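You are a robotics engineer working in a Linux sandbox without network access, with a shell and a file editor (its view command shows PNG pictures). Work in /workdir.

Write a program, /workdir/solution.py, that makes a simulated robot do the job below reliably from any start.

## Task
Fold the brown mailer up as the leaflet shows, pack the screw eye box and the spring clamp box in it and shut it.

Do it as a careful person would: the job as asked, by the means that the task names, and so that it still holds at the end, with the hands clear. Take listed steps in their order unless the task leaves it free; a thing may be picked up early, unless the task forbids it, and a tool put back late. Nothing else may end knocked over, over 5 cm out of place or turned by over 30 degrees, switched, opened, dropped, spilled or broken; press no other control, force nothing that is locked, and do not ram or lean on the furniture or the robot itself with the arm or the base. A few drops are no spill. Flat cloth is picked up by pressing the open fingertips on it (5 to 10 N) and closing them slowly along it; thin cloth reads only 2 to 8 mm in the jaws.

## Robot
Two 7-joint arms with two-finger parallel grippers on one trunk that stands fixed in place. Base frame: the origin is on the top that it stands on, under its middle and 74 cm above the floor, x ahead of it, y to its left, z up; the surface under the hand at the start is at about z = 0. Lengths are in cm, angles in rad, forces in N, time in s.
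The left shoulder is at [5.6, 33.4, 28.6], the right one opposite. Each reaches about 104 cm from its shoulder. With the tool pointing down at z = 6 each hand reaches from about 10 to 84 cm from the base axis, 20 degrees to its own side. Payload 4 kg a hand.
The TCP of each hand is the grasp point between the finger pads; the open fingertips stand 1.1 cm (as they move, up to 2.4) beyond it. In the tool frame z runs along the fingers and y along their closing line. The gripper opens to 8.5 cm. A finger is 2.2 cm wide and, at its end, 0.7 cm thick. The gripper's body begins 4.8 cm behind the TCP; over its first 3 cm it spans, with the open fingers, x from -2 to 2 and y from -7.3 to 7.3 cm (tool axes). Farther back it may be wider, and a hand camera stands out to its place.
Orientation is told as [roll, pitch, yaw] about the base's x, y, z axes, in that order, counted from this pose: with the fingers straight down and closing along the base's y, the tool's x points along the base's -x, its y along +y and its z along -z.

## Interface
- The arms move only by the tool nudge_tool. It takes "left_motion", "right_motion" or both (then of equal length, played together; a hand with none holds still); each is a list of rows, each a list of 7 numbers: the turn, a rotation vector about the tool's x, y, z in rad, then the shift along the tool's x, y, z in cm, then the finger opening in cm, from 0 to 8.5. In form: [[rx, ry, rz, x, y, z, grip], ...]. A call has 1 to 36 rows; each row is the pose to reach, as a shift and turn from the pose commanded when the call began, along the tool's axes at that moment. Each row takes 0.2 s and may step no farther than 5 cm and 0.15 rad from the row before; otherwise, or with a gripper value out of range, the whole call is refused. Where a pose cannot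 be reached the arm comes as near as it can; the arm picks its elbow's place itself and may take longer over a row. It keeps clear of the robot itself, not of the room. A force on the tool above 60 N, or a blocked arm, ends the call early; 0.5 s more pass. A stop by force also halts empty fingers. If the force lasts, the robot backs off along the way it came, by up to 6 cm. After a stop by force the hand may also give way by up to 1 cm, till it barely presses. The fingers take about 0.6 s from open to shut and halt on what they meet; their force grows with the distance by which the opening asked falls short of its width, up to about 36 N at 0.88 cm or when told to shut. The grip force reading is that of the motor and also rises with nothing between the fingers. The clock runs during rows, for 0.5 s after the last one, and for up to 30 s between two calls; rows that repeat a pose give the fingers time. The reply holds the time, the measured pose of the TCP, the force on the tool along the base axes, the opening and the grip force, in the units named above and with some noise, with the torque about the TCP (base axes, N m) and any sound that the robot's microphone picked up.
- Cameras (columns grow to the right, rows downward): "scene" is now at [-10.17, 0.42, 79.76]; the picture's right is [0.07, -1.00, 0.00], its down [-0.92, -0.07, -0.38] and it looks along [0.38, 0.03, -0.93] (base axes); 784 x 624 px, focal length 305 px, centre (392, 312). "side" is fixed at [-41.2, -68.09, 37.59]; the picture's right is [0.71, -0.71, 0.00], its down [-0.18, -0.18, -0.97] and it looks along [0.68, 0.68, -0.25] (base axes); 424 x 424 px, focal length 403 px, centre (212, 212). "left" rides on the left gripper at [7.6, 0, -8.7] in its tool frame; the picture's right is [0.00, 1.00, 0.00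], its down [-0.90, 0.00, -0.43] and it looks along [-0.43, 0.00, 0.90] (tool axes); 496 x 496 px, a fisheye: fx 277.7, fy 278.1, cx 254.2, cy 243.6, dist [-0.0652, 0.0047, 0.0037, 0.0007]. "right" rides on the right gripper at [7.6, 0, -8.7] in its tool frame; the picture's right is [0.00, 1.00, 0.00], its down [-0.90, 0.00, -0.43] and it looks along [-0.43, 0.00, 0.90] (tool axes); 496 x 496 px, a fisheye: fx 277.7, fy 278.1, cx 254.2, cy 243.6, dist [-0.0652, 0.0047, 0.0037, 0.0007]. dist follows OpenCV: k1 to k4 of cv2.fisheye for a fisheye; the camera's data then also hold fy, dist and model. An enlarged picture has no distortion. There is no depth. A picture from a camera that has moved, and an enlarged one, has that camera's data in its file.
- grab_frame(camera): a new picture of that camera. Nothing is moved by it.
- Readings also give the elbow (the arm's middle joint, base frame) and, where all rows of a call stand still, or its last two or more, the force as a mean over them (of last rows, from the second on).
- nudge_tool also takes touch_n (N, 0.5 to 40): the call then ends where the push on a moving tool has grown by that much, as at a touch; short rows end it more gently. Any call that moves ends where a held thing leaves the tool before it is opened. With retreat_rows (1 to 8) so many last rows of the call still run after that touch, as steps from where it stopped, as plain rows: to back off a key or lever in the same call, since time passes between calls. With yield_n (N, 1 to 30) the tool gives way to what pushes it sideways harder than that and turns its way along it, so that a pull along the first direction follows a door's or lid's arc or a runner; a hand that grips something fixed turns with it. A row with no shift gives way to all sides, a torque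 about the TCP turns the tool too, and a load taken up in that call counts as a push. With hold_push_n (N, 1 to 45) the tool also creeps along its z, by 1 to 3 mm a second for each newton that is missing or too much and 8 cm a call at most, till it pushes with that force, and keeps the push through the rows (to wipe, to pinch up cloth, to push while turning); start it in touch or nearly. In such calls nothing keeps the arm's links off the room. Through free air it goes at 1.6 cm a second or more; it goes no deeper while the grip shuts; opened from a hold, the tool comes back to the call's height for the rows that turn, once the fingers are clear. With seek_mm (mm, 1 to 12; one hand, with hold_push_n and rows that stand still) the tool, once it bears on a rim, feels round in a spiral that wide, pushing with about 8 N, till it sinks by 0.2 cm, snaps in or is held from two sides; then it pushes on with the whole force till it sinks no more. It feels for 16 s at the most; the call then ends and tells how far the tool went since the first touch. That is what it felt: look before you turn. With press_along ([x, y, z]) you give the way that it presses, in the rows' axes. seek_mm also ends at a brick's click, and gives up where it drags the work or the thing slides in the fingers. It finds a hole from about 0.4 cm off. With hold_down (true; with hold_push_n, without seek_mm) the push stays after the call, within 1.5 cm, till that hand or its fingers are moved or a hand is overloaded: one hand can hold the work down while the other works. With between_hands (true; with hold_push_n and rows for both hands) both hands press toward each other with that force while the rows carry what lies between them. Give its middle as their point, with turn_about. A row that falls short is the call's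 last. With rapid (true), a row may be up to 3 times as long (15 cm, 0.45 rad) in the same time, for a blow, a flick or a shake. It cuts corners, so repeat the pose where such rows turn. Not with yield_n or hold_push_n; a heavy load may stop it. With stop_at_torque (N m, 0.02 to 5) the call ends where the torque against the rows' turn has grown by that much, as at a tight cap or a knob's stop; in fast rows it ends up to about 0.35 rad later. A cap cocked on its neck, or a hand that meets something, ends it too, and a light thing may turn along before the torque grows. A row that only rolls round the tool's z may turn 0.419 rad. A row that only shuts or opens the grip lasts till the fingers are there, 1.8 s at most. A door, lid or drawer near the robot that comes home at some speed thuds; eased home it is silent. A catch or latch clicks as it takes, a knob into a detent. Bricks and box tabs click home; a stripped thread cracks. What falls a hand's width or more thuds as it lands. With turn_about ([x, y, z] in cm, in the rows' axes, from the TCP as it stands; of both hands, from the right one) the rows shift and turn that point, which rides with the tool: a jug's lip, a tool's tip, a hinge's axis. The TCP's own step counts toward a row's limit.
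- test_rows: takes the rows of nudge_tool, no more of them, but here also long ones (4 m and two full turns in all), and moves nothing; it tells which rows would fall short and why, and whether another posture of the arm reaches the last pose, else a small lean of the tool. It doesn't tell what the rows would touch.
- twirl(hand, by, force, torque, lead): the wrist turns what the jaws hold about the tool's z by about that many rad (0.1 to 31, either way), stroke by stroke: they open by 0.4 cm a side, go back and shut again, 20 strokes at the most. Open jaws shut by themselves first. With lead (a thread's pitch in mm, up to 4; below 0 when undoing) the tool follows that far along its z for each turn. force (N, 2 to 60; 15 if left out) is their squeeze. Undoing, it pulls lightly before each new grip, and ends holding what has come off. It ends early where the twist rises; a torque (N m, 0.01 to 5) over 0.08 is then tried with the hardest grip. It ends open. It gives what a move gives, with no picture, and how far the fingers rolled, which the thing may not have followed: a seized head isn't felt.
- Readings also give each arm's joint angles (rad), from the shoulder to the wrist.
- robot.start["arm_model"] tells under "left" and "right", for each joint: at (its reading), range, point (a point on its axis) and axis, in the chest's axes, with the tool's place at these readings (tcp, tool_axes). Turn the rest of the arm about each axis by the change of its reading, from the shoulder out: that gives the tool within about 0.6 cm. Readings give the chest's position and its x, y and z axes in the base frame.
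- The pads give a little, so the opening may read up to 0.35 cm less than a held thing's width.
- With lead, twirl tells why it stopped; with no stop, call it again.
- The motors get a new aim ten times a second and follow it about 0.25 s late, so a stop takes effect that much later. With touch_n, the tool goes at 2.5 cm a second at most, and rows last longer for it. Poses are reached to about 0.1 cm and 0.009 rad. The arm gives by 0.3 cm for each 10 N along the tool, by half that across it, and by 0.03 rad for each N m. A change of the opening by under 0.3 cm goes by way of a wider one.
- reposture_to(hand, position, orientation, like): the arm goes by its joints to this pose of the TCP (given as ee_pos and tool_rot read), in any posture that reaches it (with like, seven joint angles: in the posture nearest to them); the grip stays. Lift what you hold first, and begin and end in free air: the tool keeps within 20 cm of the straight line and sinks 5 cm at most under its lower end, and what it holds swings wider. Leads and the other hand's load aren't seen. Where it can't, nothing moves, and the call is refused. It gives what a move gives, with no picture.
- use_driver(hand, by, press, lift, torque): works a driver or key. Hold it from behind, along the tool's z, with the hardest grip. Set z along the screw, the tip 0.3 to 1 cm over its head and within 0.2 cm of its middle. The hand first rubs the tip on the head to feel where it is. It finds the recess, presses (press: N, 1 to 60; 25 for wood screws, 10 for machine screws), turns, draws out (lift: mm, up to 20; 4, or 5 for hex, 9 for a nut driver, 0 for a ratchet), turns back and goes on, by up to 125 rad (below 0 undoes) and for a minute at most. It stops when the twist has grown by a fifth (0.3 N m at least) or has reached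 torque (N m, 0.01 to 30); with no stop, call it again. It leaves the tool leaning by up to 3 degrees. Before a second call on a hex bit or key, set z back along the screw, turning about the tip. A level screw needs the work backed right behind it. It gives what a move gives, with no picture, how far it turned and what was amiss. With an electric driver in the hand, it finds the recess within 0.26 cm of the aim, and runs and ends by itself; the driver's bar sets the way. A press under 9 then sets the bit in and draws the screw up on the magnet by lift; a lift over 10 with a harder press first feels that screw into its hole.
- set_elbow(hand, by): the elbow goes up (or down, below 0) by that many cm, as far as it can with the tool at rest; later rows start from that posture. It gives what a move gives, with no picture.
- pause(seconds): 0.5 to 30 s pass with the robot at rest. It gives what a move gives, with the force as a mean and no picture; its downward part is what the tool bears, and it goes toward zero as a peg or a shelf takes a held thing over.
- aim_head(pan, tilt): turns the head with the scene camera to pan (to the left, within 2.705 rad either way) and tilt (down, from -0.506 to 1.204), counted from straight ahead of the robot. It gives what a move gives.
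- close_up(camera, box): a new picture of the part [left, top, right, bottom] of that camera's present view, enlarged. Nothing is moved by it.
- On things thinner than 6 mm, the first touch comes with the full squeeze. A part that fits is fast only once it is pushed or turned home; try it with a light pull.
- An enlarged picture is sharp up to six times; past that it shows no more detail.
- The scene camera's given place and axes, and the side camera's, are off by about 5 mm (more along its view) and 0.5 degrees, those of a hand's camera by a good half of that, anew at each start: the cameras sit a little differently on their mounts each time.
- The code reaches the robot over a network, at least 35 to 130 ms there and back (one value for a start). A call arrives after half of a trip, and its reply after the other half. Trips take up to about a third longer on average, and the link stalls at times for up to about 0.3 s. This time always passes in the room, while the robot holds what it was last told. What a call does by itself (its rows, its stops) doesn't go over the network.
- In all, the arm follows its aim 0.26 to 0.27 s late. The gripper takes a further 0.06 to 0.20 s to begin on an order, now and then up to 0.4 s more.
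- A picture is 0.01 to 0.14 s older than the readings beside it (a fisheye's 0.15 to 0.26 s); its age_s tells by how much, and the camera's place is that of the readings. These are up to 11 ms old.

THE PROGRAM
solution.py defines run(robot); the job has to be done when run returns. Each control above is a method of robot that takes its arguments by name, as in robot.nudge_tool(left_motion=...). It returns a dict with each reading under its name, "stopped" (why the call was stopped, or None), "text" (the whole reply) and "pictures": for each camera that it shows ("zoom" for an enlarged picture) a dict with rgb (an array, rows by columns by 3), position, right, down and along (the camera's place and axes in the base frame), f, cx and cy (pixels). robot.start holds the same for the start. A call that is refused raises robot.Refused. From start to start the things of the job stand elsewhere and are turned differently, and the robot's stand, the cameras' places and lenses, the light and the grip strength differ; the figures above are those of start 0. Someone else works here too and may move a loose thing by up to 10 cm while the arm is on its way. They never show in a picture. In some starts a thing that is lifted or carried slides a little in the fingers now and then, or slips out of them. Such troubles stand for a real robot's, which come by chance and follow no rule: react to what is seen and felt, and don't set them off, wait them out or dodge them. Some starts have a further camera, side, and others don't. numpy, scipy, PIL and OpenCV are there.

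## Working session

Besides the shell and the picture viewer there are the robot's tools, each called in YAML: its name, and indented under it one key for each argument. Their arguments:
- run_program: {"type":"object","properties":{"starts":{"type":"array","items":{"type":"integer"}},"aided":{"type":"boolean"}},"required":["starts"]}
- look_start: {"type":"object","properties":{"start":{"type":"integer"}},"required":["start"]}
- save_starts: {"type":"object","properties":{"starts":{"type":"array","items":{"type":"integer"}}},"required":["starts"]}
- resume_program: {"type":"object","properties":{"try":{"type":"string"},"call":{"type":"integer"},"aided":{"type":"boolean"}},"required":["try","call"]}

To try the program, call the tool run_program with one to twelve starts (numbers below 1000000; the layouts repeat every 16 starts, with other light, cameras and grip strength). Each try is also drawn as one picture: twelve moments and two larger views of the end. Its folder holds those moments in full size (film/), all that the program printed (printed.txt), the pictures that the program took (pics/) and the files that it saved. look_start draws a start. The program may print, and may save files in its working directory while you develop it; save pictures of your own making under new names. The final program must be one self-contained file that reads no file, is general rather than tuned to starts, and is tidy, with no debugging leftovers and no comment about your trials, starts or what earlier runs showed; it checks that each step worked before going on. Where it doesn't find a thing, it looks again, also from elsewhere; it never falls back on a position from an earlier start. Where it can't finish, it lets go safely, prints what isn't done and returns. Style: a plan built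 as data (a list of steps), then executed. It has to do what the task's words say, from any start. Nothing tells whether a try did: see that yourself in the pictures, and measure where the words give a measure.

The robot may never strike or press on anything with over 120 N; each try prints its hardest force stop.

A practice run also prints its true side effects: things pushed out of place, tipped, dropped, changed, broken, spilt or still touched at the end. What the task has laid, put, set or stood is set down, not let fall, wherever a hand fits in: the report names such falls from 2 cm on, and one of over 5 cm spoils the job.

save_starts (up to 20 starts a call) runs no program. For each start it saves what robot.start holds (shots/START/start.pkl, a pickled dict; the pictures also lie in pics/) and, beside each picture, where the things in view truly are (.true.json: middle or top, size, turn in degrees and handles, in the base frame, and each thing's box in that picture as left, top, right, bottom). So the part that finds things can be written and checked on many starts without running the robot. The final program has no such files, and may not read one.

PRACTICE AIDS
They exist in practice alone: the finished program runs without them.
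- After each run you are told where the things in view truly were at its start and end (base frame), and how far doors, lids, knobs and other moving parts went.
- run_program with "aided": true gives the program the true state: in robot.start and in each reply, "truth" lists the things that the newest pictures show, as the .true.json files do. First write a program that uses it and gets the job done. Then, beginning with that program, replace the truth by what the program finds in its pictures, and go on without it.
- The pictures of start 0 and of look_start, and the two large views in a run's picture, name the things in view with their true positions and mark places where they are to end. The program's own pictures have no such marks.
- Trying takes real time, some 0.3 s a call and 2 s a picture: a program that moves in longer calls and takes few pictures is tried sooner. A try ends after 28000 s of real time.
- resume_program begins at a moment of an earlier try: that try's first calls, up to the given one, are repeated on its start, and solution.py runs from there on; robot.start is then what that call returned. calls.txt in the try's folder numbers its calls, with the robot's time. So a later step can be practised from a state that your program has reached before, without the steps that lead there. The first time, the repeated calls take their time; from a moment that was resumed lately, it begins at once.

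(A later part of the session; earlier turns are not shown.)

```bash
cd /workdir; ls runs | tail -12; ls runs/058_start1
```

```text
053_start2
054_start1
054_start2
055_start1
055_start10
055_start2
055_start3
056_start10
057_start10
058_start1
058_start10
058_start3
calls.txt
film
film.png
log.txt
look0.pkl
look0sc.pkl
look0sp.pkl
look102.pkl
look107.pkl
look11.pkl
look114.pkl
look117.pkl
look126.pkl
look134.pkl
look146.pkl
look155.pkl
look163.pkl
look22.pkl
look31.pkl
look38.pkl
look47.pkl
look71.pkl
look80.pkl
look86.pkl
pics
printed.txt
q.txt
solution.py
state102.pkl
state108.pkl
state110.pkl
state126.pkl
state135.pkl
state138.pkl
state155.pkl
state159.pkl
state38.pkl
state62.pkl
state64.pkl
state80.pkl
```

```bash
cd /workdir && ./lg 1 200 150 | head -120
```

```text
runs/058_start1
#6 t44 reach L[10.6 2. 4.] F[0 1 0] g4.0 R[-3.5 -6.1 4.1] F[0 0 -1] g4.1 
#7 t46 press L[10.4 2. 0.3] F[2 -1 7] g4.0 R[-3.3 -6.1 0.3] F[1 1 6] g4.1 
#17 t59 reach L[10.4 -1.7 3.9] F[1 -1 0] g4.0 R[-10.6 -2.9 4.] F[0 0 0] g4.0 err[-0.3 -0.3 3.1] 
#18 t61 press L[10.2 -1.7 0.3] F[0 1 5] g4.0 R[-10.7 -2.9 0.3] F[0 0 4] g4.0 err[-0.3 -0.3 3.1] 
#26 t71 reach L[10.4 -2.1 3.9] F[0 1 0] g4.0 R[-14.2 2. 4.2] F[0 0 0] g4.0 
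#27 t73 press L[10.4 -2.1 0.3] F[1 -1 6] g4.0 R[-14.1 2. 0.3] F[-1 2 6] g4.0 
#33 t79 reach L[10.4 -1.9 4.1] F[0 0 0] g4.0 R[-17.6 1.9 3.9] F[1 0 -1] g4.0 
#34 t82 press L[10.5 -2. 0.3] F[1 -2 7] g4.0 R[-17.7 2. 0.3] F[0 1 7] g4.0 
#38 t84 drag err[-0.1 0.1 -0.4] 
#44 t101 reach R[-1.9 3. 3.9] F[0 0 0] g6.5 L[2.3 -9.9 4.2] F[0 0 0] g3.5 
#47 t101 look err[0. 0.1 -0.4] 406/436,0.01
#48 t103 move R[-1.8 3.1 1.3] F[-1 0 1] g6.5 L[2.5 -10. 0.9] F[0 0 0] g3.5 
#49 t105 press R[-1.7 3.1 0.5] F[0 -1 36] g6.8 
#50 t106 press R[-1.7 2.9 0.5] F[0 5 36] g6.8 
#55 t113 press L[2.5 -9.7 0.2] F[1 0 4] g3.5 
#57 t116 press L[2.5 -9. 0.2] F[-1 -14 6] g3.7 
#58 t118 move L[2.4 -7.6 3.9] F[0 -11 4] g3.7 FW=43 
#59 t122 move L[5.6 -4.6 3.9] F[0 -6 2] g3.6 FW=77 
#60 t125 move L[5.5 -5.5 1.3] F[0 -1 0] g0.3 FW=90 
 ! 61 stopped in row 3 (right hand): the held thing left the tool; the commanded pose is now the measured one
#62 t127 move R[-1.8 2.9 9.1] F[0 1 0] g6.5 
#62 t127 take L[5.5 -5.3 1.4] F[0 0 1] g0.3 
#62 t127 finish raise the front wall 406/436,0.01
#64 t131 carry err[-0.1 -0. 0.5] 
#68 t138 reach R[-10.4 16.8 9.] F[-1 1 -1] g8.5 
#71 t138 look err[0. 0.1 0.2] 408/461,0.01
#72 t140 move R[-10.1 17.1 9.] F[0 0 -1] g8.5 L[5.6 -5.5 2.8] F[0 0 1] g0.3 ROW=3 RWT=3 
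#73 t142 move R[-10.4 15.8 2.9] F[-1 3 0] g8.5 
#74 t144 move R[-10.4 14.4 7.7] F[-1 2 1] g8.5 L[5.5 -5.2 1.4] F[1 -2 0] g0.3 BW=8 FW=101 L=6 
#75 t148 move R[-10. 0.9 20.3] F[1 3 1] g5.1 err[0.1 2.1 -0.8] BW=35 FW=140 LFE=-7 L=9 RFE=-7 
#76 t150 wait err[0.1 2. -0.8] 
#77 t153 move R[-10.3 16.6 14.] F[0 0 1] g8.5 BW=11 FW=89 LFE=-1 L=-1 RFE=-1 ROW=0 
#80 t153 finish raise the back wall 394/471,0.01
#81 t156 move L[5.4 -7. 8.9] F[1 -1 1] g5.0 FW=80 
#83 t161 reach R[-9.7 23.1 6.9] F[-1 0 0] g0.0 L[19.2 0.2 4.3] F[1 0 0] g6.0 
#86 t161 look err[0.1 0. 0.] 293/308,0.00
#87 t162 move R[-9.7 23.3 1.1] F[1 0 -1] g0.0 L[19.3 -0. 1.4] F[0 1 -1] g6.0 RWT=0 
#89 t166 press L[19.4 0. 0.3] F[-2 -6 23] g6.3 
#90 t167 move R[-7. 22.9 2.4] F[-1 0 0] g0.0 BW=14 
#91 t173 move R[-4.2 0.1 4.6] F[-1 -1 5] g0.0 err[-0.9 -1.5 5.] BW=136 L=27 RLW=-13 
#92 t175 move R[-4.2 -0.7 3.4] F[-3 14 32] g0.0 err[-0.9 -1.4 5.] BW=148 FW=49 LBE=-21 L=24 RBE=-21 
#93 t179 wait err[-0.9 -1.3 5.] BW=157 FW=27 LBE=-57 L=20 RBE=-57 
#94 t186 move R[-3.6 -5. 3.6] F[1 -2 1] g0.0 err[-0.9 -1.8 5.] BW=90 FW=113 L=16 RBE=-26 
#95 t188 move R[-3.8 -3.8 2.] F[2 -2 14] g0.0 err[-0.9 -1.8 5.] FW=139 LBE=-26 LFE=-4 RFE=-4 
#96 t191 wait err[-0.9 -1.8 5.] LFE=-10 RFE=-10 
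#97 t193 move R[-3.2 -11. 8.9] F[0 0 -1] g0.0 err[-0.9 -1.8 5.] FW=80 LFE=-0 RFE=-0 
 ! 98 stopped in row 3 (left hand): the held thing left the tool; the commanded pose is now the measured one
#99 t195 move L[18.2 -0.3 8.7] F[-1 1 0] g5.9 err[-0.9 -1.8 5.] 
 seen/true BW 100/90 LBE -12/-26 L -0/16 RLW 0/-13
#102 t195 finish crease both walls 135/149,0.02
#104 t202 reach L[5.5 -7.5 8.6] F[0 -1 0] g7.5 
 seen/true BW 99/90 LBE -12/-26 L 2/16 RLW -0/-13
#107 t202 look err[0.1 0.1 -0.8] 184/207,0.01
#108 t206 move L[5.4 -5.4 1.4] F[0 1 0] g0.3 FW=90 
#108 t206 take L[5.4 -5.4 1.4] F[0 1 0] g0.3 
#110 t210 carry err[-0.1 0.1 -0.5] BW=87 
#111 t212 reach R[-18. 6.1 7.8] F[0 0 0] g8.5 
 unseen 114 mailer ((284), 349, 0.09)
 seen/true LFE -10/-0 RLW -0/-13
#117 t212 look err[-0. -0.1 -0.3] 250/267,0.01
#118 t228 move R[-3.7 2.9 1.1] F[0 0 0] g4.1 BW=81 LBE=153 
#119 t230 wait 
#120 t232 move R[-11.6 -8.5 2.5] F[1 1 0] g0.0 LBE=84 
#121 t235 move R[-6.1 -3.2 2.4] F[-1 0 0] g0.0 LFE=163 
#122 t237 wait 
#123 t238 move R[-9. -1.9 9.2] F[-1 0 -1] g0.0 LFE=91 
 seen/true L 2/15 RLW -0/-13
#126 t238 finish fold in the left ears 199/227,0.05
#127 t241 move L[5.5 -7. 8.9] F[-1 1 0] g5.0 FW=80 
#131 t252 reach R[-5.5 -7.3 9.] F[0 1 0] g7.6 
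 seen/true L 2/15 RLW -1/-13
#134 t252 look err[0.1 -0. 0.] 263/317,0.04
#135 t256 move R[-5.2 -5.4 1.4] F[0 1 0] g0.3 FW=90 
#135 t256 take R[-5.2 -5.4 1.4] F[0 1 0] g0.3 
#138 t261 carry err[0.2 0.1 -0.5] 
#143 t279 reach L[18.3 5.4 8.] F[0 0 0] g8.5 
 seen/true L 0/14 RLW 0/-13
#146 t279 look err[0.1 0.1 -0.4] 333/372,0.05
#147 t288 move L[3.6 3.2 1.1] F[2 -1 0] g4.0 BW=77 RBE=158 
#148 t290 wait 
#149 t293 move L[11.3 -8.3 2.5] F[-1 0 0] g0.0 RBE=88 
#150 t295 move L[6.2 -2.7 2.5] F[0 1 0] g0.0 RFE=158 
#151 t297 wait 
#152 t299 move L[9. -1.5 9.1] F[0 0 1] g0.0 RFE=88 
 seen/true BW 88/78 L -0/14 RLW 0/-13
#155 t299 finish fold in the right ears 323/342,0.02
#159 t308 carry err[0.1 0.1 0.5] 
#160 t310 reach L[22.7 0.1 6.1] F[0 0 0] g0.0 
 seen/true L -0/14 RLW -0/-13
#163 t310 look err[0.2 0. 0.2] 345/382,0.01
#164 t312 move L[22. -0.2 2.4] F[0 -1 0] g0.0 R[-5.4 -5.4 3.6] F[-1 0 0] g0.3 FW=83 LOW=5 
#165 t313 move L[20.8 -0.3 2.9] F[0 0 0] g0.0 
#166 t314 move L[19.7 -0.7 3.2] F[2 1 1] g0.0 R[-5.3 -5.4 1.4] F[-2 -1 6] g0.3 FW=90 LOW=1 RIW=10 ROW=18 RWT=11 
#167 t317 move L[11. -0.5 9.3] F[1 0 0] g0.0 RIW=5 ROW=84 RWT=5 
#168 t321 move L[9. -1.3 2.5] F[-1 0 5] g0.9 BW=81 RIW=111 ROW=90 RWT=69 
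#169 t324 move L[9.1 0.1 6.8] F[0 -1 0] g0.0 RIW=68 ROW=50 RWT=42 
#171 t327 press L[8.9 0.1 6.1] F[0 1 11] g0.0 RBE=91 RIW=73 RWT=46 
#172 t328 move L[9.2 0.2 9.1] F[0 0 0] g0.0 RBE=88 RIW=60 RWT=37 
TROUBLE 172 roll in the right wall listen there was no click
#172 t328 listen 
END 172 327.7 44 BW=81 FW=90 LBE=84 LFE=90 L=14 RBE=88 RFE=87 RIW=60 RLW=-13 ROW=50 RWT=37
```

```bash
cd /workdir && ls runs/058_start1/film runs/058_start1/pics | tail -30; tail -8 runs/058_start1/calls.txt | cut -c1-200; cat st.py | head -80
```

```text
144_scene.json
144_scene.png
145_left.json
145_left.png
146_right.json
146_right.png
153_scene.json
153_scene.png
154_left.json
154_left.png
155_right.json
155_right.png
166_scene.json
166_scene.png
167_left.json
167_left.png
168_right.json
168_right.png
176_scene.json
176_scene.png
177_left.json
177_left.png
178_right.json
178_right.png
184_scene.json
184_scene.png
185_left.json
185_left.png
186_right.json
186_right.png
165 313.3 s nudge_tool
166 314.3 s nudge_tool
167 316.6 s nudge_tool
168 321.0 s nudge_tool
169 324.1 s nudge_tool
170 325.6 s nudge_tool
171 326.8 s nudge_tool
172 327.7 s nudge_tool
def ears(b,h,sg,th):
    M=lambda W,**k:b.move(**{h:W},**k)
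    W=[bwp(sg,*r) for r in BE]; go(b,h,*W[0],z=12)
    for S in(W[1:4],W[4:7],W[7:]):
        M(S,v=2); b.angles()
    b.pause(1.5)
    M([W[-2],W[-3],(W[-3][0]+A(0,-2.5,5),)],quiet=True); b.angles('rest')
    w=fear(sg,-25); M([(w[0]+A(0,0,5),w[1]),w],quiet=True)
    M([fear(sg,e) for e in(15,40,65,90,115,140,160)],v=2); b.pause(1.5)
    w=fear(sg,120); M([fear(sg,140),w,(w[0]+A(0,0,6),),((18*sg,-2,12),)],quiet=True); b.angles('rest')
def sideup(b,h,o,sg,piv):
    H,RH=b.at(o,True)
    def roll(a): P=A(-sg*piv,0,0); return (P+ry(-sg*a)@(H-P),ry(-sg*a)@RH,0)
    def W(E,l,dl=2.3,gap=0):
        R=T(-90,sg*l,-5); return (A(*E)+R[:,2]*dl+ry(sg*l)@A(sg*(1.25+gap),0,0),R,0)
    def E(f): return A(sg*(9.3+11.3*cosd(f)+0.15*sind(f)),-0.4,0.15+11.3*sind(f))
    a=np.degrees(np.arcsin(6/(20.6+piv)))
    b.move(**{o:[roll(a)],h:[((24*sg,-1,12),)]},quiet=True); go(b,h,*W((20.3*sg,-0.4,5.4),25,gap=1.2),z=12)
    b.move(**{h:[W((20.3*sg,-0.4,5.4),25)]}); b.angles()
    b.move(**{o:[roll(a/2),roll(0)],h:[W((19.9*sg,-0.4,5.5),25),W(E(30),25)]}); b.angles()
    b.move(**{h:[W(E(f),I(f,[30,80],[25,0])) for f in(45,60,75,90)]},v=2.5); b.angles()

def rollin(b,h,sg):
    R=T(-90,0,-7)
    for S in(((8.3,9.2,0),(6.3,8.2,0),(4.8,6.7,0),(5.2,6.6,5),(5.2,4.8,5),(5.2,3.2,4.6),(5.8,2.4,3.7),(7,2.2,2.5),(8,2.2,1.5),(8.6,2.2,0.7),(8.6,2.2,0.7)),):
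        b.move(**{h:[((sg*(q+g/2),-0.9,z),R,g) for q,z,g in S]},v=2); b.angles()
    b.move(**{h:[((sg*8.95,-0.9,2.2),R,2.5)]*2+[((sg*8.95,-0.9,7.5),),((sg*8.9,0.5,7.5),T(-90,0,-12),0)]},quiet=True)
    b.move(**{h:[((sg*8.9,0.5,6.4),),((sg*8.9,0.5,5.4),),((sg*8.9,0.5,5.4),),((sg*8.9,0.5,8),)]},v=1); b.angles()
def click(b,h,sg):
    R=T(-90,0,-7); M=lambda W,**k:b.move(**{h:W},**k)
    M([((sg*8.95,-0.9,2.2),R,0)]*2); b.angles()
    M([((sg*8.95,-0.9,2.2),R,2.5)]*2+[((sg*8.95,-0.9,7.5),),((sg*8.9,0.5,7.5),T(-90,0,-12),0)],quiet=True)
    M([((sg*8.9,0.5,6.4),),((sg*8.9,0.5,5.4),),((sg*8.9,0.5,5.4),),((sg*8.9,0.5,8),)],v=1); b.angles()
def wingwp(sg,e,lam=0):
    k='LR'[sg>0]+'LW'; d=I(e,[0,160],[3.9,3.3]); p=A(sg*(8.2+d*cosd(e)+1.3*sind(e)),5.4-d*sind(e)+1.3*cosd(e)-4.5*sind(lam),10)
    return fit((p,T(-90,sg*I(e,[30,100],[19,0]),-I(e,[0,40,80,160],[-4,4,14,16])),0),k,(-sg*sind(e),-cosd(e),0),**{k:e,'BW':90,'L':lam})
def wing(b,h,sg):
    M=lambda W,**k:b.move(**{h:W},**k)
    w=wingwp(sg,-20); M([((sg*15,0,11),w[1],0),(w[0]+A(3*sg,0,0),),w],quiet=True)
    for S in(((15,6),(40,8)),((65,5),(90,0)),((115,-4),(140,-8),(163,-10))):
        M([wingwp(sg,*e) for e in S],v=2); b.angles(fresh=True)
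    b.pause(1.5)
    w=wingwp(sg,80); M([wingwp(sg,135),wingwp(sg,105),w,(w[0]+A(3*sg,-3,2),)],quiet=True); b.angles('rest',True)
LH=A(0,5.4,5.65)
def lidf(lam,p,R): return LH+rx(lam)@A(*p),rx(lam)@R
def flapwp(sg,phi,lam=0,g=0,back=0):
    R=T(90-90*sg,55*sg); p=A(4*sg,0,2.3)-R[:,2]*back
    return (*lidf(lam,A(0,0,10.4)+rx(phi)@p,rx(phi)@R),g)
def wingp(sg,e,lam=0,g=0,back=0):
    R=T(90-90*sg,20*sg); Q=rz(-sg*e)
    return (*lidf(lam,A(8.2*sg,0,0)+Q@(A(2.6*sg,0,5.8)-R[:,2]*back),Q@R),g)
def ridge(sg,lam,phi,a=5,r=2.7,back=0,dg=0):
    p1=LH+rx(lam)@A(0,0.15,10.4-a); p2=LH+rx(lam)@(A(0,0,10.4)+rx(phi)@A(0,0.15,r)); d=p1-p2
    R=T(90-90*sg,0,-np.degrees(np.arctan2(d[2],d[1])))
    return ((p1+p2)/2+A(sg*0.,0,0)-R[:,2]*back,R,min(8.5,np.linalg.norm(d)+dg))
```

```bash
cd /workdir && ls -d runs/03[9]* runs/04[0-3]*; for r in runs/039* runs/040* runs/041* runs/042* runs/043*; do echo == $r; head -c 2500 $r/printed.txt | tail -c 1800 | cut -c1-220; done
```

```text
runs/039_start2
runs/040_start2
runs/041_start2
runs/042_start2
runs/043_start2
== runs/039_start2
LBE=156 LFE=-11 LLW=6 L=1 RBE=-25 RFE=-11
#11 t=208.7 L [ 5.48 -5.35  1.38] e[-0.12  0.16 -0.02] F[-0.7  0.9  0.7] g0.29 R [-3.68  3.21  1.1 ] e[0.02 0.16 0.1 ] F[ 0.7 -1.5  0.4] g4.15
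  > rest [30.9, 14.9, 0.2] 90.0 0 BW=80 FW=90 LBE=86 LFE=-11 LLW=6 L=1 RBE=-25 RFE=-11
#14 t=214.3 R [-6.26 -2.77  2.49] e[0.02 0.16 0.09] F[-0.2  0.4 -0.2] g0.0
#15 t=216.4 L [ 5.45 -5.38  1.38] e[-0.15  0.13 -0.02] F[-1.  -0.8  0.4] g0.31 R [-6.28 -2.86  2.51] e[0.   0.07 0.11] F[0.3 0.1 0.2] g0.0
  > rest [30.9, 14.9, 0.2] 90.0 0 BW=80 FW=90 LFE=88 LLW=6 RBE=-25 RFE=-11 RLW=1
#18 t=221.4 R [-21.5    0.04   2.26] e[ 0.05  0.25 -0.03] F[0.1 0.1 1. ] g0.0
#19 t=222.2 R [-20.43  -0.05   2.73] e[ 0.04  0.17 -0.06] F[-1.6  1.   0.2] g0.0
  >  [31.0, 15.3, 2.6] 90.0 10 BW=80 FW=84 LBE=86 LFE=88 LOW=1 RBE=-25 RFE=-11 RIW=1 ROW=4 RWT=2
#20 t=223.3 L [ 5.56 -5.57  1.5 ] e[-0.04 -0.07  0.1 ] F[1.  0.  0.6] g0.29 R [-19.27  -0.25   3.24] e[ 0.06 -0.04  0.05] F[-1.9  0.9 -1.3] g0.0
  >  [31.0, 15.1, 0.2] 90.0 1 BW=80 FW=89 LBE=86 LFE=88 LIW=9 LLW=6 LOW=21 LWT=10 RBE=-23 RFE=-11 ROW=1 RWT=1
#21 t=225.5 R [-10.77  -0.1    9.1 ] e[-0.07  0.1  -0.06] F[-0.6 -0.2 -0.1] g0.0
  >  [31.0, 15.1, 0.2] 90.0 1 BW=80 FW=89 LBE=88 LFE=89 LIW=6 LLW=6 LOW=84 LWT=6 L=1 RFE=-11 ROW=1 RWT=1
#22 t=227.4 R [-4.75 -0.86  6.7 ] e[ 0.05  0.04 -0.  ] F[-0.6  1.2  2. ] g0.0
  >  [31.0, 15.1, 0.2] 90.0 0 BW=80 FW=90 LBE=90 LFE=90 LIW=26 LLW=6 LOW=90 LWT=58 L=1 RFE=-11 ROW=1 RWT=1
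#23 t=228.8 R [-7.53 -0.85  3.19] e[-0.03  0.05 -0.01] F[ 0.2 -0.3  1.6] g4.6
  >  [31.0, 15.0, 0.2] 90.0 0 BW=82 FW=90 LBE=91 LFE=89 LIW=49 LLW=6 LOW=88 LWT=81 L=1 RFE=-11 ROW=1 RWT=1
#24 t=230.2 R [-7.66 -0.92  2.49] e[-0.01 -0.02  0.09] F[ 0.8 -0.4  1.1] g3.77
  >  [31.1, 15.0, 0.2] 90.0 0 BW=82 FW=90 LBE=92 LFE=89 LIW=58 LLW=6 LOW=89 LWT=83 L=1 
== runs/040_start2
#1 t=235.0 R [-8.94 -0.77  2.22] e[0.01 0.13 0.32] F[-2.6  2.1 11.4] g0.89
  >  [31.1, 15.1, 0.2] 90.0 0 BW=83 FW=90 LBE=90 LFE=90 LIW=110 LLW=6 LOW=90 LWT=70 RBE=-23 RFE=-11 ROW=1 RWT=1
#2 t=236.1 R [-8.94 -0.77  2.22] e[0.01 0.13 0.72] F[-3.8  2.8 15.6] g0.89
  >  [31.1, 15.1, 0.2] 90.0 0 BW=83 FW=90 LBE=90 LFE=90 LIW=109 LLW=6 LOW=90 LWT=71 RBE=-23 RFE=-11 ROW=1 RWT=1
#3 t=237.6 R [-8.94 -0.87  1.55] e[0.01 0.03 0.45] F[-1.8  1.7  9.2] g0.98
  >  [31.1, 15.1, 0.2] 90.0 1 BW=83 FW=90 LBE=90 LFE=90 LIW=102 LLW=6 LOW=90 LWT=79 RBE=-23 RFE=-11 ROW=1 RWT=1
#4 t=238.7 R [-8.94 -0.87  1.39] e[0.01 0.03 0.09] F[-0.8  0.3 -0.4] g2.98
  >  [31.0, 15.0, 0.3] 90.0 1 BW=83 FW=90 LBE=89 LFE=90 LIW=102 LLW=6 LOW=90 LWT=78 RBE=-23 RFE=-11 ROW=1 RWT=1
#5 t=240.5 R [-17.98  -1.8   10.06] e[0.02 0.2  0.06] F[-1.  -1.2  0.1] g5.99
  >  [31.0, 15.0, 0.3] 90.0 1 BW=83 FW=90 LBE=89 LFE=90 LIW=102 LLW=6 LOW=90 LWT=78 RBE=-23 RFE=-11 ROW=1 RWT=1
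== runs/041_start2
T=1
#3 t=244.4 R [-8.65  0.79  6.06] e[ 0.15 -0.21  0.86] F[-2.4  0.9 18.5] g0.01
  >  [31.0, 15.1, 0.2] 90.0 0 BW=83 FW=90 LFE=90 LIW=98 LLW=6 LOW=90 LWT=81 L=1 RBE=-23 RFE=-11 ROW=1 RWT=1
#4 t=246.0 L [ 5.57 -5.44  1.5 ] e[ 0.03 -0.01 -0.04] F[ 1.3 -0.2 -1.5] g0.28 R [-8.65  0.79  6.05] e[ 0.15 -0.21  0.85] F[-2.6  0.8 18.6] g0.01
0.07]
right_grip_width: 0.01
right_gripper_force: 13.8
right_joint angles: [0.419, 0.908, -0.836, 1.58, 0.489, 1.047, -1.346]
right_elbow: [36.48, -20.26, 54.78]
chest position: [0.01, 0.01, 28.58]
chest axes: [[1.0, 0.0, 0.0002], [0.0, 1.0, 0.0], [-0.0002, 0.0, 1.0]]
head pan, tilt: [-0.031, 1.166] ['stopped', 'text', 'clock', 'chest position', 'chest axes', 'head pan, tilt', 'truth', 'pictures']
#5 t=246.8 R [-8.71  1.01  7.97] e[ 0.09  0.01 -0.03] F[-0.3 -0.7 -0.2] g0.01
  >  [31.1, 15.0, 0.3] 90.0 1 BW=83 FW=90 LFE=90 LIW=98 LLW=6 LOW=90 LWT=81 L=1 RBE=-23 RFE=-11 ROW=1 RWT=1
#6 t=249.8 R [-3.08 10.47 17.78] e[-0.08 -0.03 -0.22] F[ 0.7 -0.9  0.3] g0.01
#7 t=251.2 R [-2.95  6.13 17.75] e[ 0.05 -0.07 -0.25] F[-0.   0.2  0.1] g0.01
  >  [31.1, 15.0, 0.3] 90.0 0 BW=89 FW=90 LFE=90 LLW=6 L=4 RBE=-23 RFE=-11 RIW=1 RLW=1 ROW=1 RWT=1
#9 t=252.6 R [-3.02  8.89 23.85] e[-0.02 -0.11 -0.15] F[-0.8 -0.2 -0.3] g0.01
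  >  [31.0, 15.0, 0.3] 90.0 1 BW=89 FW=90 LFE=90 LIW=98 L=1 RBE=-23 RFE=-11 RIW=1 RLW=1 ROW=1 RWT=1
#11 t=255.8 R [-8.64  0.62  7.93] e[ 0.16 -0.38 -0.07] F[ 0.3 -0.6  0.6] g0.01
#12 t=257.3 R [-8.59  0.67  6.05] e[ 0.21 -0.33  0.75] F[-3.2  0.6 15.2] g0.01
  >  [31.0, 15.1, 0.2] 90.0 0 BW=89 FW=90 LFE=90 LIW=97 LLW=6 LOW=90 LWT=82 L=1 RBE=-23 RFE=-11 ROW=1 RWT=1
#13 t=258.1 R [-8.64  0.7   7.91] e[ 0.16 -0.3  -0.09] F[-0.3  0.7 -0.3] g0.01
  >  [31.1, 15.0, 0.3] 90.0 1 BW=89 FW=90 LFE=90 LIW=97 LLW=6 LOW=90 LWT=82 L=1 RFE=-11 ROW=1 RWT=1
== runs/042_start2
, 0.3] 91.0 1 BW=89 FW=89 LFE=90 LIW=97 LOW=90 LWT=82 L=1 RBE=155 RFE=-11 RLW=1 ROW=-2 RWT=1
#10 t=277.9 L [3.84 3.05 0.82] e[ 0.14 -0.   -0.18] F[ 0.4 -1.7  1. ] g3.95 R [-5.45 -5.41  1.21] e[-0.15  0.09 -0.19] F[-0.2  1.5 -0.6] g0.31
  > rest [31.1, -13.0, 0.3] 90.0 1 BW=89 FW=89 LFE=90 LIW=97 LOW=90 LWT=82 L=1 RBE=86 RFE=-11 RLW=1 ROW=-1 RWT=1
#13 t=283.4 L [ 6.53 -2.73  2.44] e[0.25 0.19 0.04] F[ 0.7  0.4 -0.1] g0.0
#14 t=285.5 L [ 6.57 -2.76  2.44] e[0.29 0.16 0.04] F[0.6 0.1 0.2] g0.0 R [-5.47 -5.45  1.26] e[-0.17  0.05 -0.14] F[-0.3 -0.9 -0.1] g0.31
  > rest [31.1, -13.0, 0.3] 90.0 1 BW=89 FW=89 LFE=90 LIW=98 LLW=6 LOW=90 LWT=82 L=1 RFE=85 RIW=1 RLW=1 RWT=1
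#17 t=290.2 L [21.92 -0.16  2.13] e[ 0.37  0.06 -0.16] F[-0.1  0.2 -0.6] g0.0
#18 t=291.1 L [20.7  -0.08  2.63] e[ 0.24  0.13 -0.16] F[-0.4  0.3  0.1] g0.0
  >  [31.0, -13.3, 2.3] 90.0 12 BW=89 FW=90 LFE=90 LIW=98 LLW=6 LOW=90 LWT=82 RBE=86 RFE=85 RIW=1 ROW=-1 RWT=1
#19 t=292.2 L [19.53 -0.19  3.13] e[ 0.21  0.03 -0.06] F[2.7 0.7 0.3] g0.0 R [-5.52 -5.35  1.36] e[-0.22  0.15 -0.04] F[-2.8 -0.5 -1. ] g0.29
  >  [31.0, -13.1, 0.4] 90.0 1 BW=89 FW=90 LFE=90 LIW=98 LOW=90 LWT=82 RBE=86 RFE=85 RIW=10 RLW=1 ROW=17 RWT=11
#20 t=294.4 L [10.83 -0.25  9.3 ] e[ 0.13 -0.05  0.14] F[ 0.   0.  -0.8] g0.0
  >  [31.0, -13.0, 0.4] 90.0 1 BW=89 FW=90 LFE=90 LIW=98 LOW=90 LWT=82 RBE=89 RFE=89 RIW=6 RLW=1 ROW=84 RWT=7
#21 t=298.1 L [ 8.86 -0.89  2.26] e[-0.09  0.01  0.06] F[-2.2  0.5  3.9] g1.62
  >  [31.1, -12.9, 0.2] 90.0 1 BW=89 FW=89 LFE=90 LIW=98 LOW=90 LWT=82 RBE=89 RFE=89 RIW=91 RLW=1 ROW=89 RWT=78
#23 t=302.9 L [9.   0.58 7.96] e[ 0.1   0.08 -0.04] F[ 0.5 -0.2 -0.6] g0.0
  >  [31.0, -13.0, 0.4] 90.0 1 FW=90 LFE=90 LIW=98 LOW=90 LWT=82 L=1 RBE=86 RFE=86 RIW=52 RLW=1 ROW=49 RWT=50
#25 t=306.1 R [ 7.66 -0.02  1.28] e[-0.14 
== runs/043_start2
#1 t=299.6 L [ 8.96 -0.91  2.27] e[ 0.01 -0.01  0.07] F[-1.9  0.6  4.8] g0.95
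  >  [31.0, -13.0, 0.3] 90.0 1 BW=89 FW=89 LIW=98 LOW=90 LWT=82 L=1 RBE=90 RFE=90 RIW=103 RLW=1 ROW=90 RWT=77
   ! heard: click, click
#3 t=304.4 L [9.01 0.53 7.93] e[ 0.11  0.03 -0.07] F[0.7 0.6 0.1] g0.01
  >  [31.0, -13.0, 0.3] 90.0 1 BW=89 FW=90 LIW=98 LOW=90 LWT=82 L=1 RBE=90 RFE=90 RIW=97 RLW=1 ROW=90 RWT=82
#5 t=308.0 L [12.15  3.6   9.78] e[ 0.23  0.23 -0.22] F[1.9 2.9 0.6] g0.01
  >  [31.3, -12.9, 0.3] 88.0 0 BW=91 FW=90 L=8 RLW=27
#7 t=309.4 L [10.1   1.42 10.58] e[ 0.54 -0.42  0.58] F[20.5 -0.2 18.3] g0.01
  >  [30.6, -13.8, 1.2] 93.0 7 BW=91 FW=90 LLW=6 RLW=54
   ! stopped in row 3 (left hand): the force on the tool passed its limit at 63 N (the readings are from after the stop); the commanded pose is now the measured one
#9 t=310.9 L [ 7.45  2.01 11.53] e[0. 0. 0.] F[1.9 0.2 0.8] g0.01
  >  [30.2, -14.6, 1.7] 92.0 9 BW=90 FW=87 L=9 RLW=73
#11 t=313.2 L [ 7.59  2.06 11.47] e[ 0.13  0.05 -0.07] F[ 1.9 -1.   3.1] g0.01 R [-6.78 -4.78  1.64] e[-1.24  0.57  0.37] F[-1.4  2.4  2. ] g0.34
  > rest [30.5, -14.5, 1.0] 92.0 4 BW=90 FW=86 LLW=6 RLW=47
```

```bash
cd /workdir && ./lg 3 26 170
```

```text
runs/058_start3
#4 t35 reach L[-13.7 -1.9 4.1] F[1 0 -1] g4.1 R[7. 18. 4.1] F[0 0 -1] g4.0 
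#6 t38 press L[-13.9 -1.9 0.3] F[2 1 6] g4.1 R[7.4 17.9 0.3] F[3 0 6] g4.1 
#10 t41 drag err[-0.1 0.2 -0.3] 
#19 t60 reach R[1.8 3.2 3.9] F[0 0 1] g6.5 L[-2.6 -9.6 4.1] F[0 -1 0] g3.5 
#22 t60 look err[-0. -0. -0.3] 303/367,0.01
#23 t61 move R[1.7 2.8 1.5] F[-1 0 -1] g6.5 L[-2.4 -10. 0.9] F[0 0 0] g3.5 
#28 t68 press R[1.6 2.8 0.5] F[11 4 32] g6.9 
#30 t71 press R[1.5 2.7 0.5] F[9 5 32] g6.8 
#31 t72 press L[-2.3 -9.7 0.2] F[-1 -1 2] g3.5 
 ! 32 stopped in row 4 (right hand): the force on the tool passed its limit at 60 N (the readings are from after the stop); the commanded pose is now the measured one
TROUBLE 32 raise the front wall press an arm stopped short (stopped in row 4 (right hand): the force on the tool passed its limit at 60 N (the readings are from after the
#32 t73 press L[-2. -9.2 0.2] F[0 0 0] g3.5 
#32 t73 find_edge L[-2. -9.2 0.2] F[0 0 0] g3.5 
END 32 73.4 27 
```

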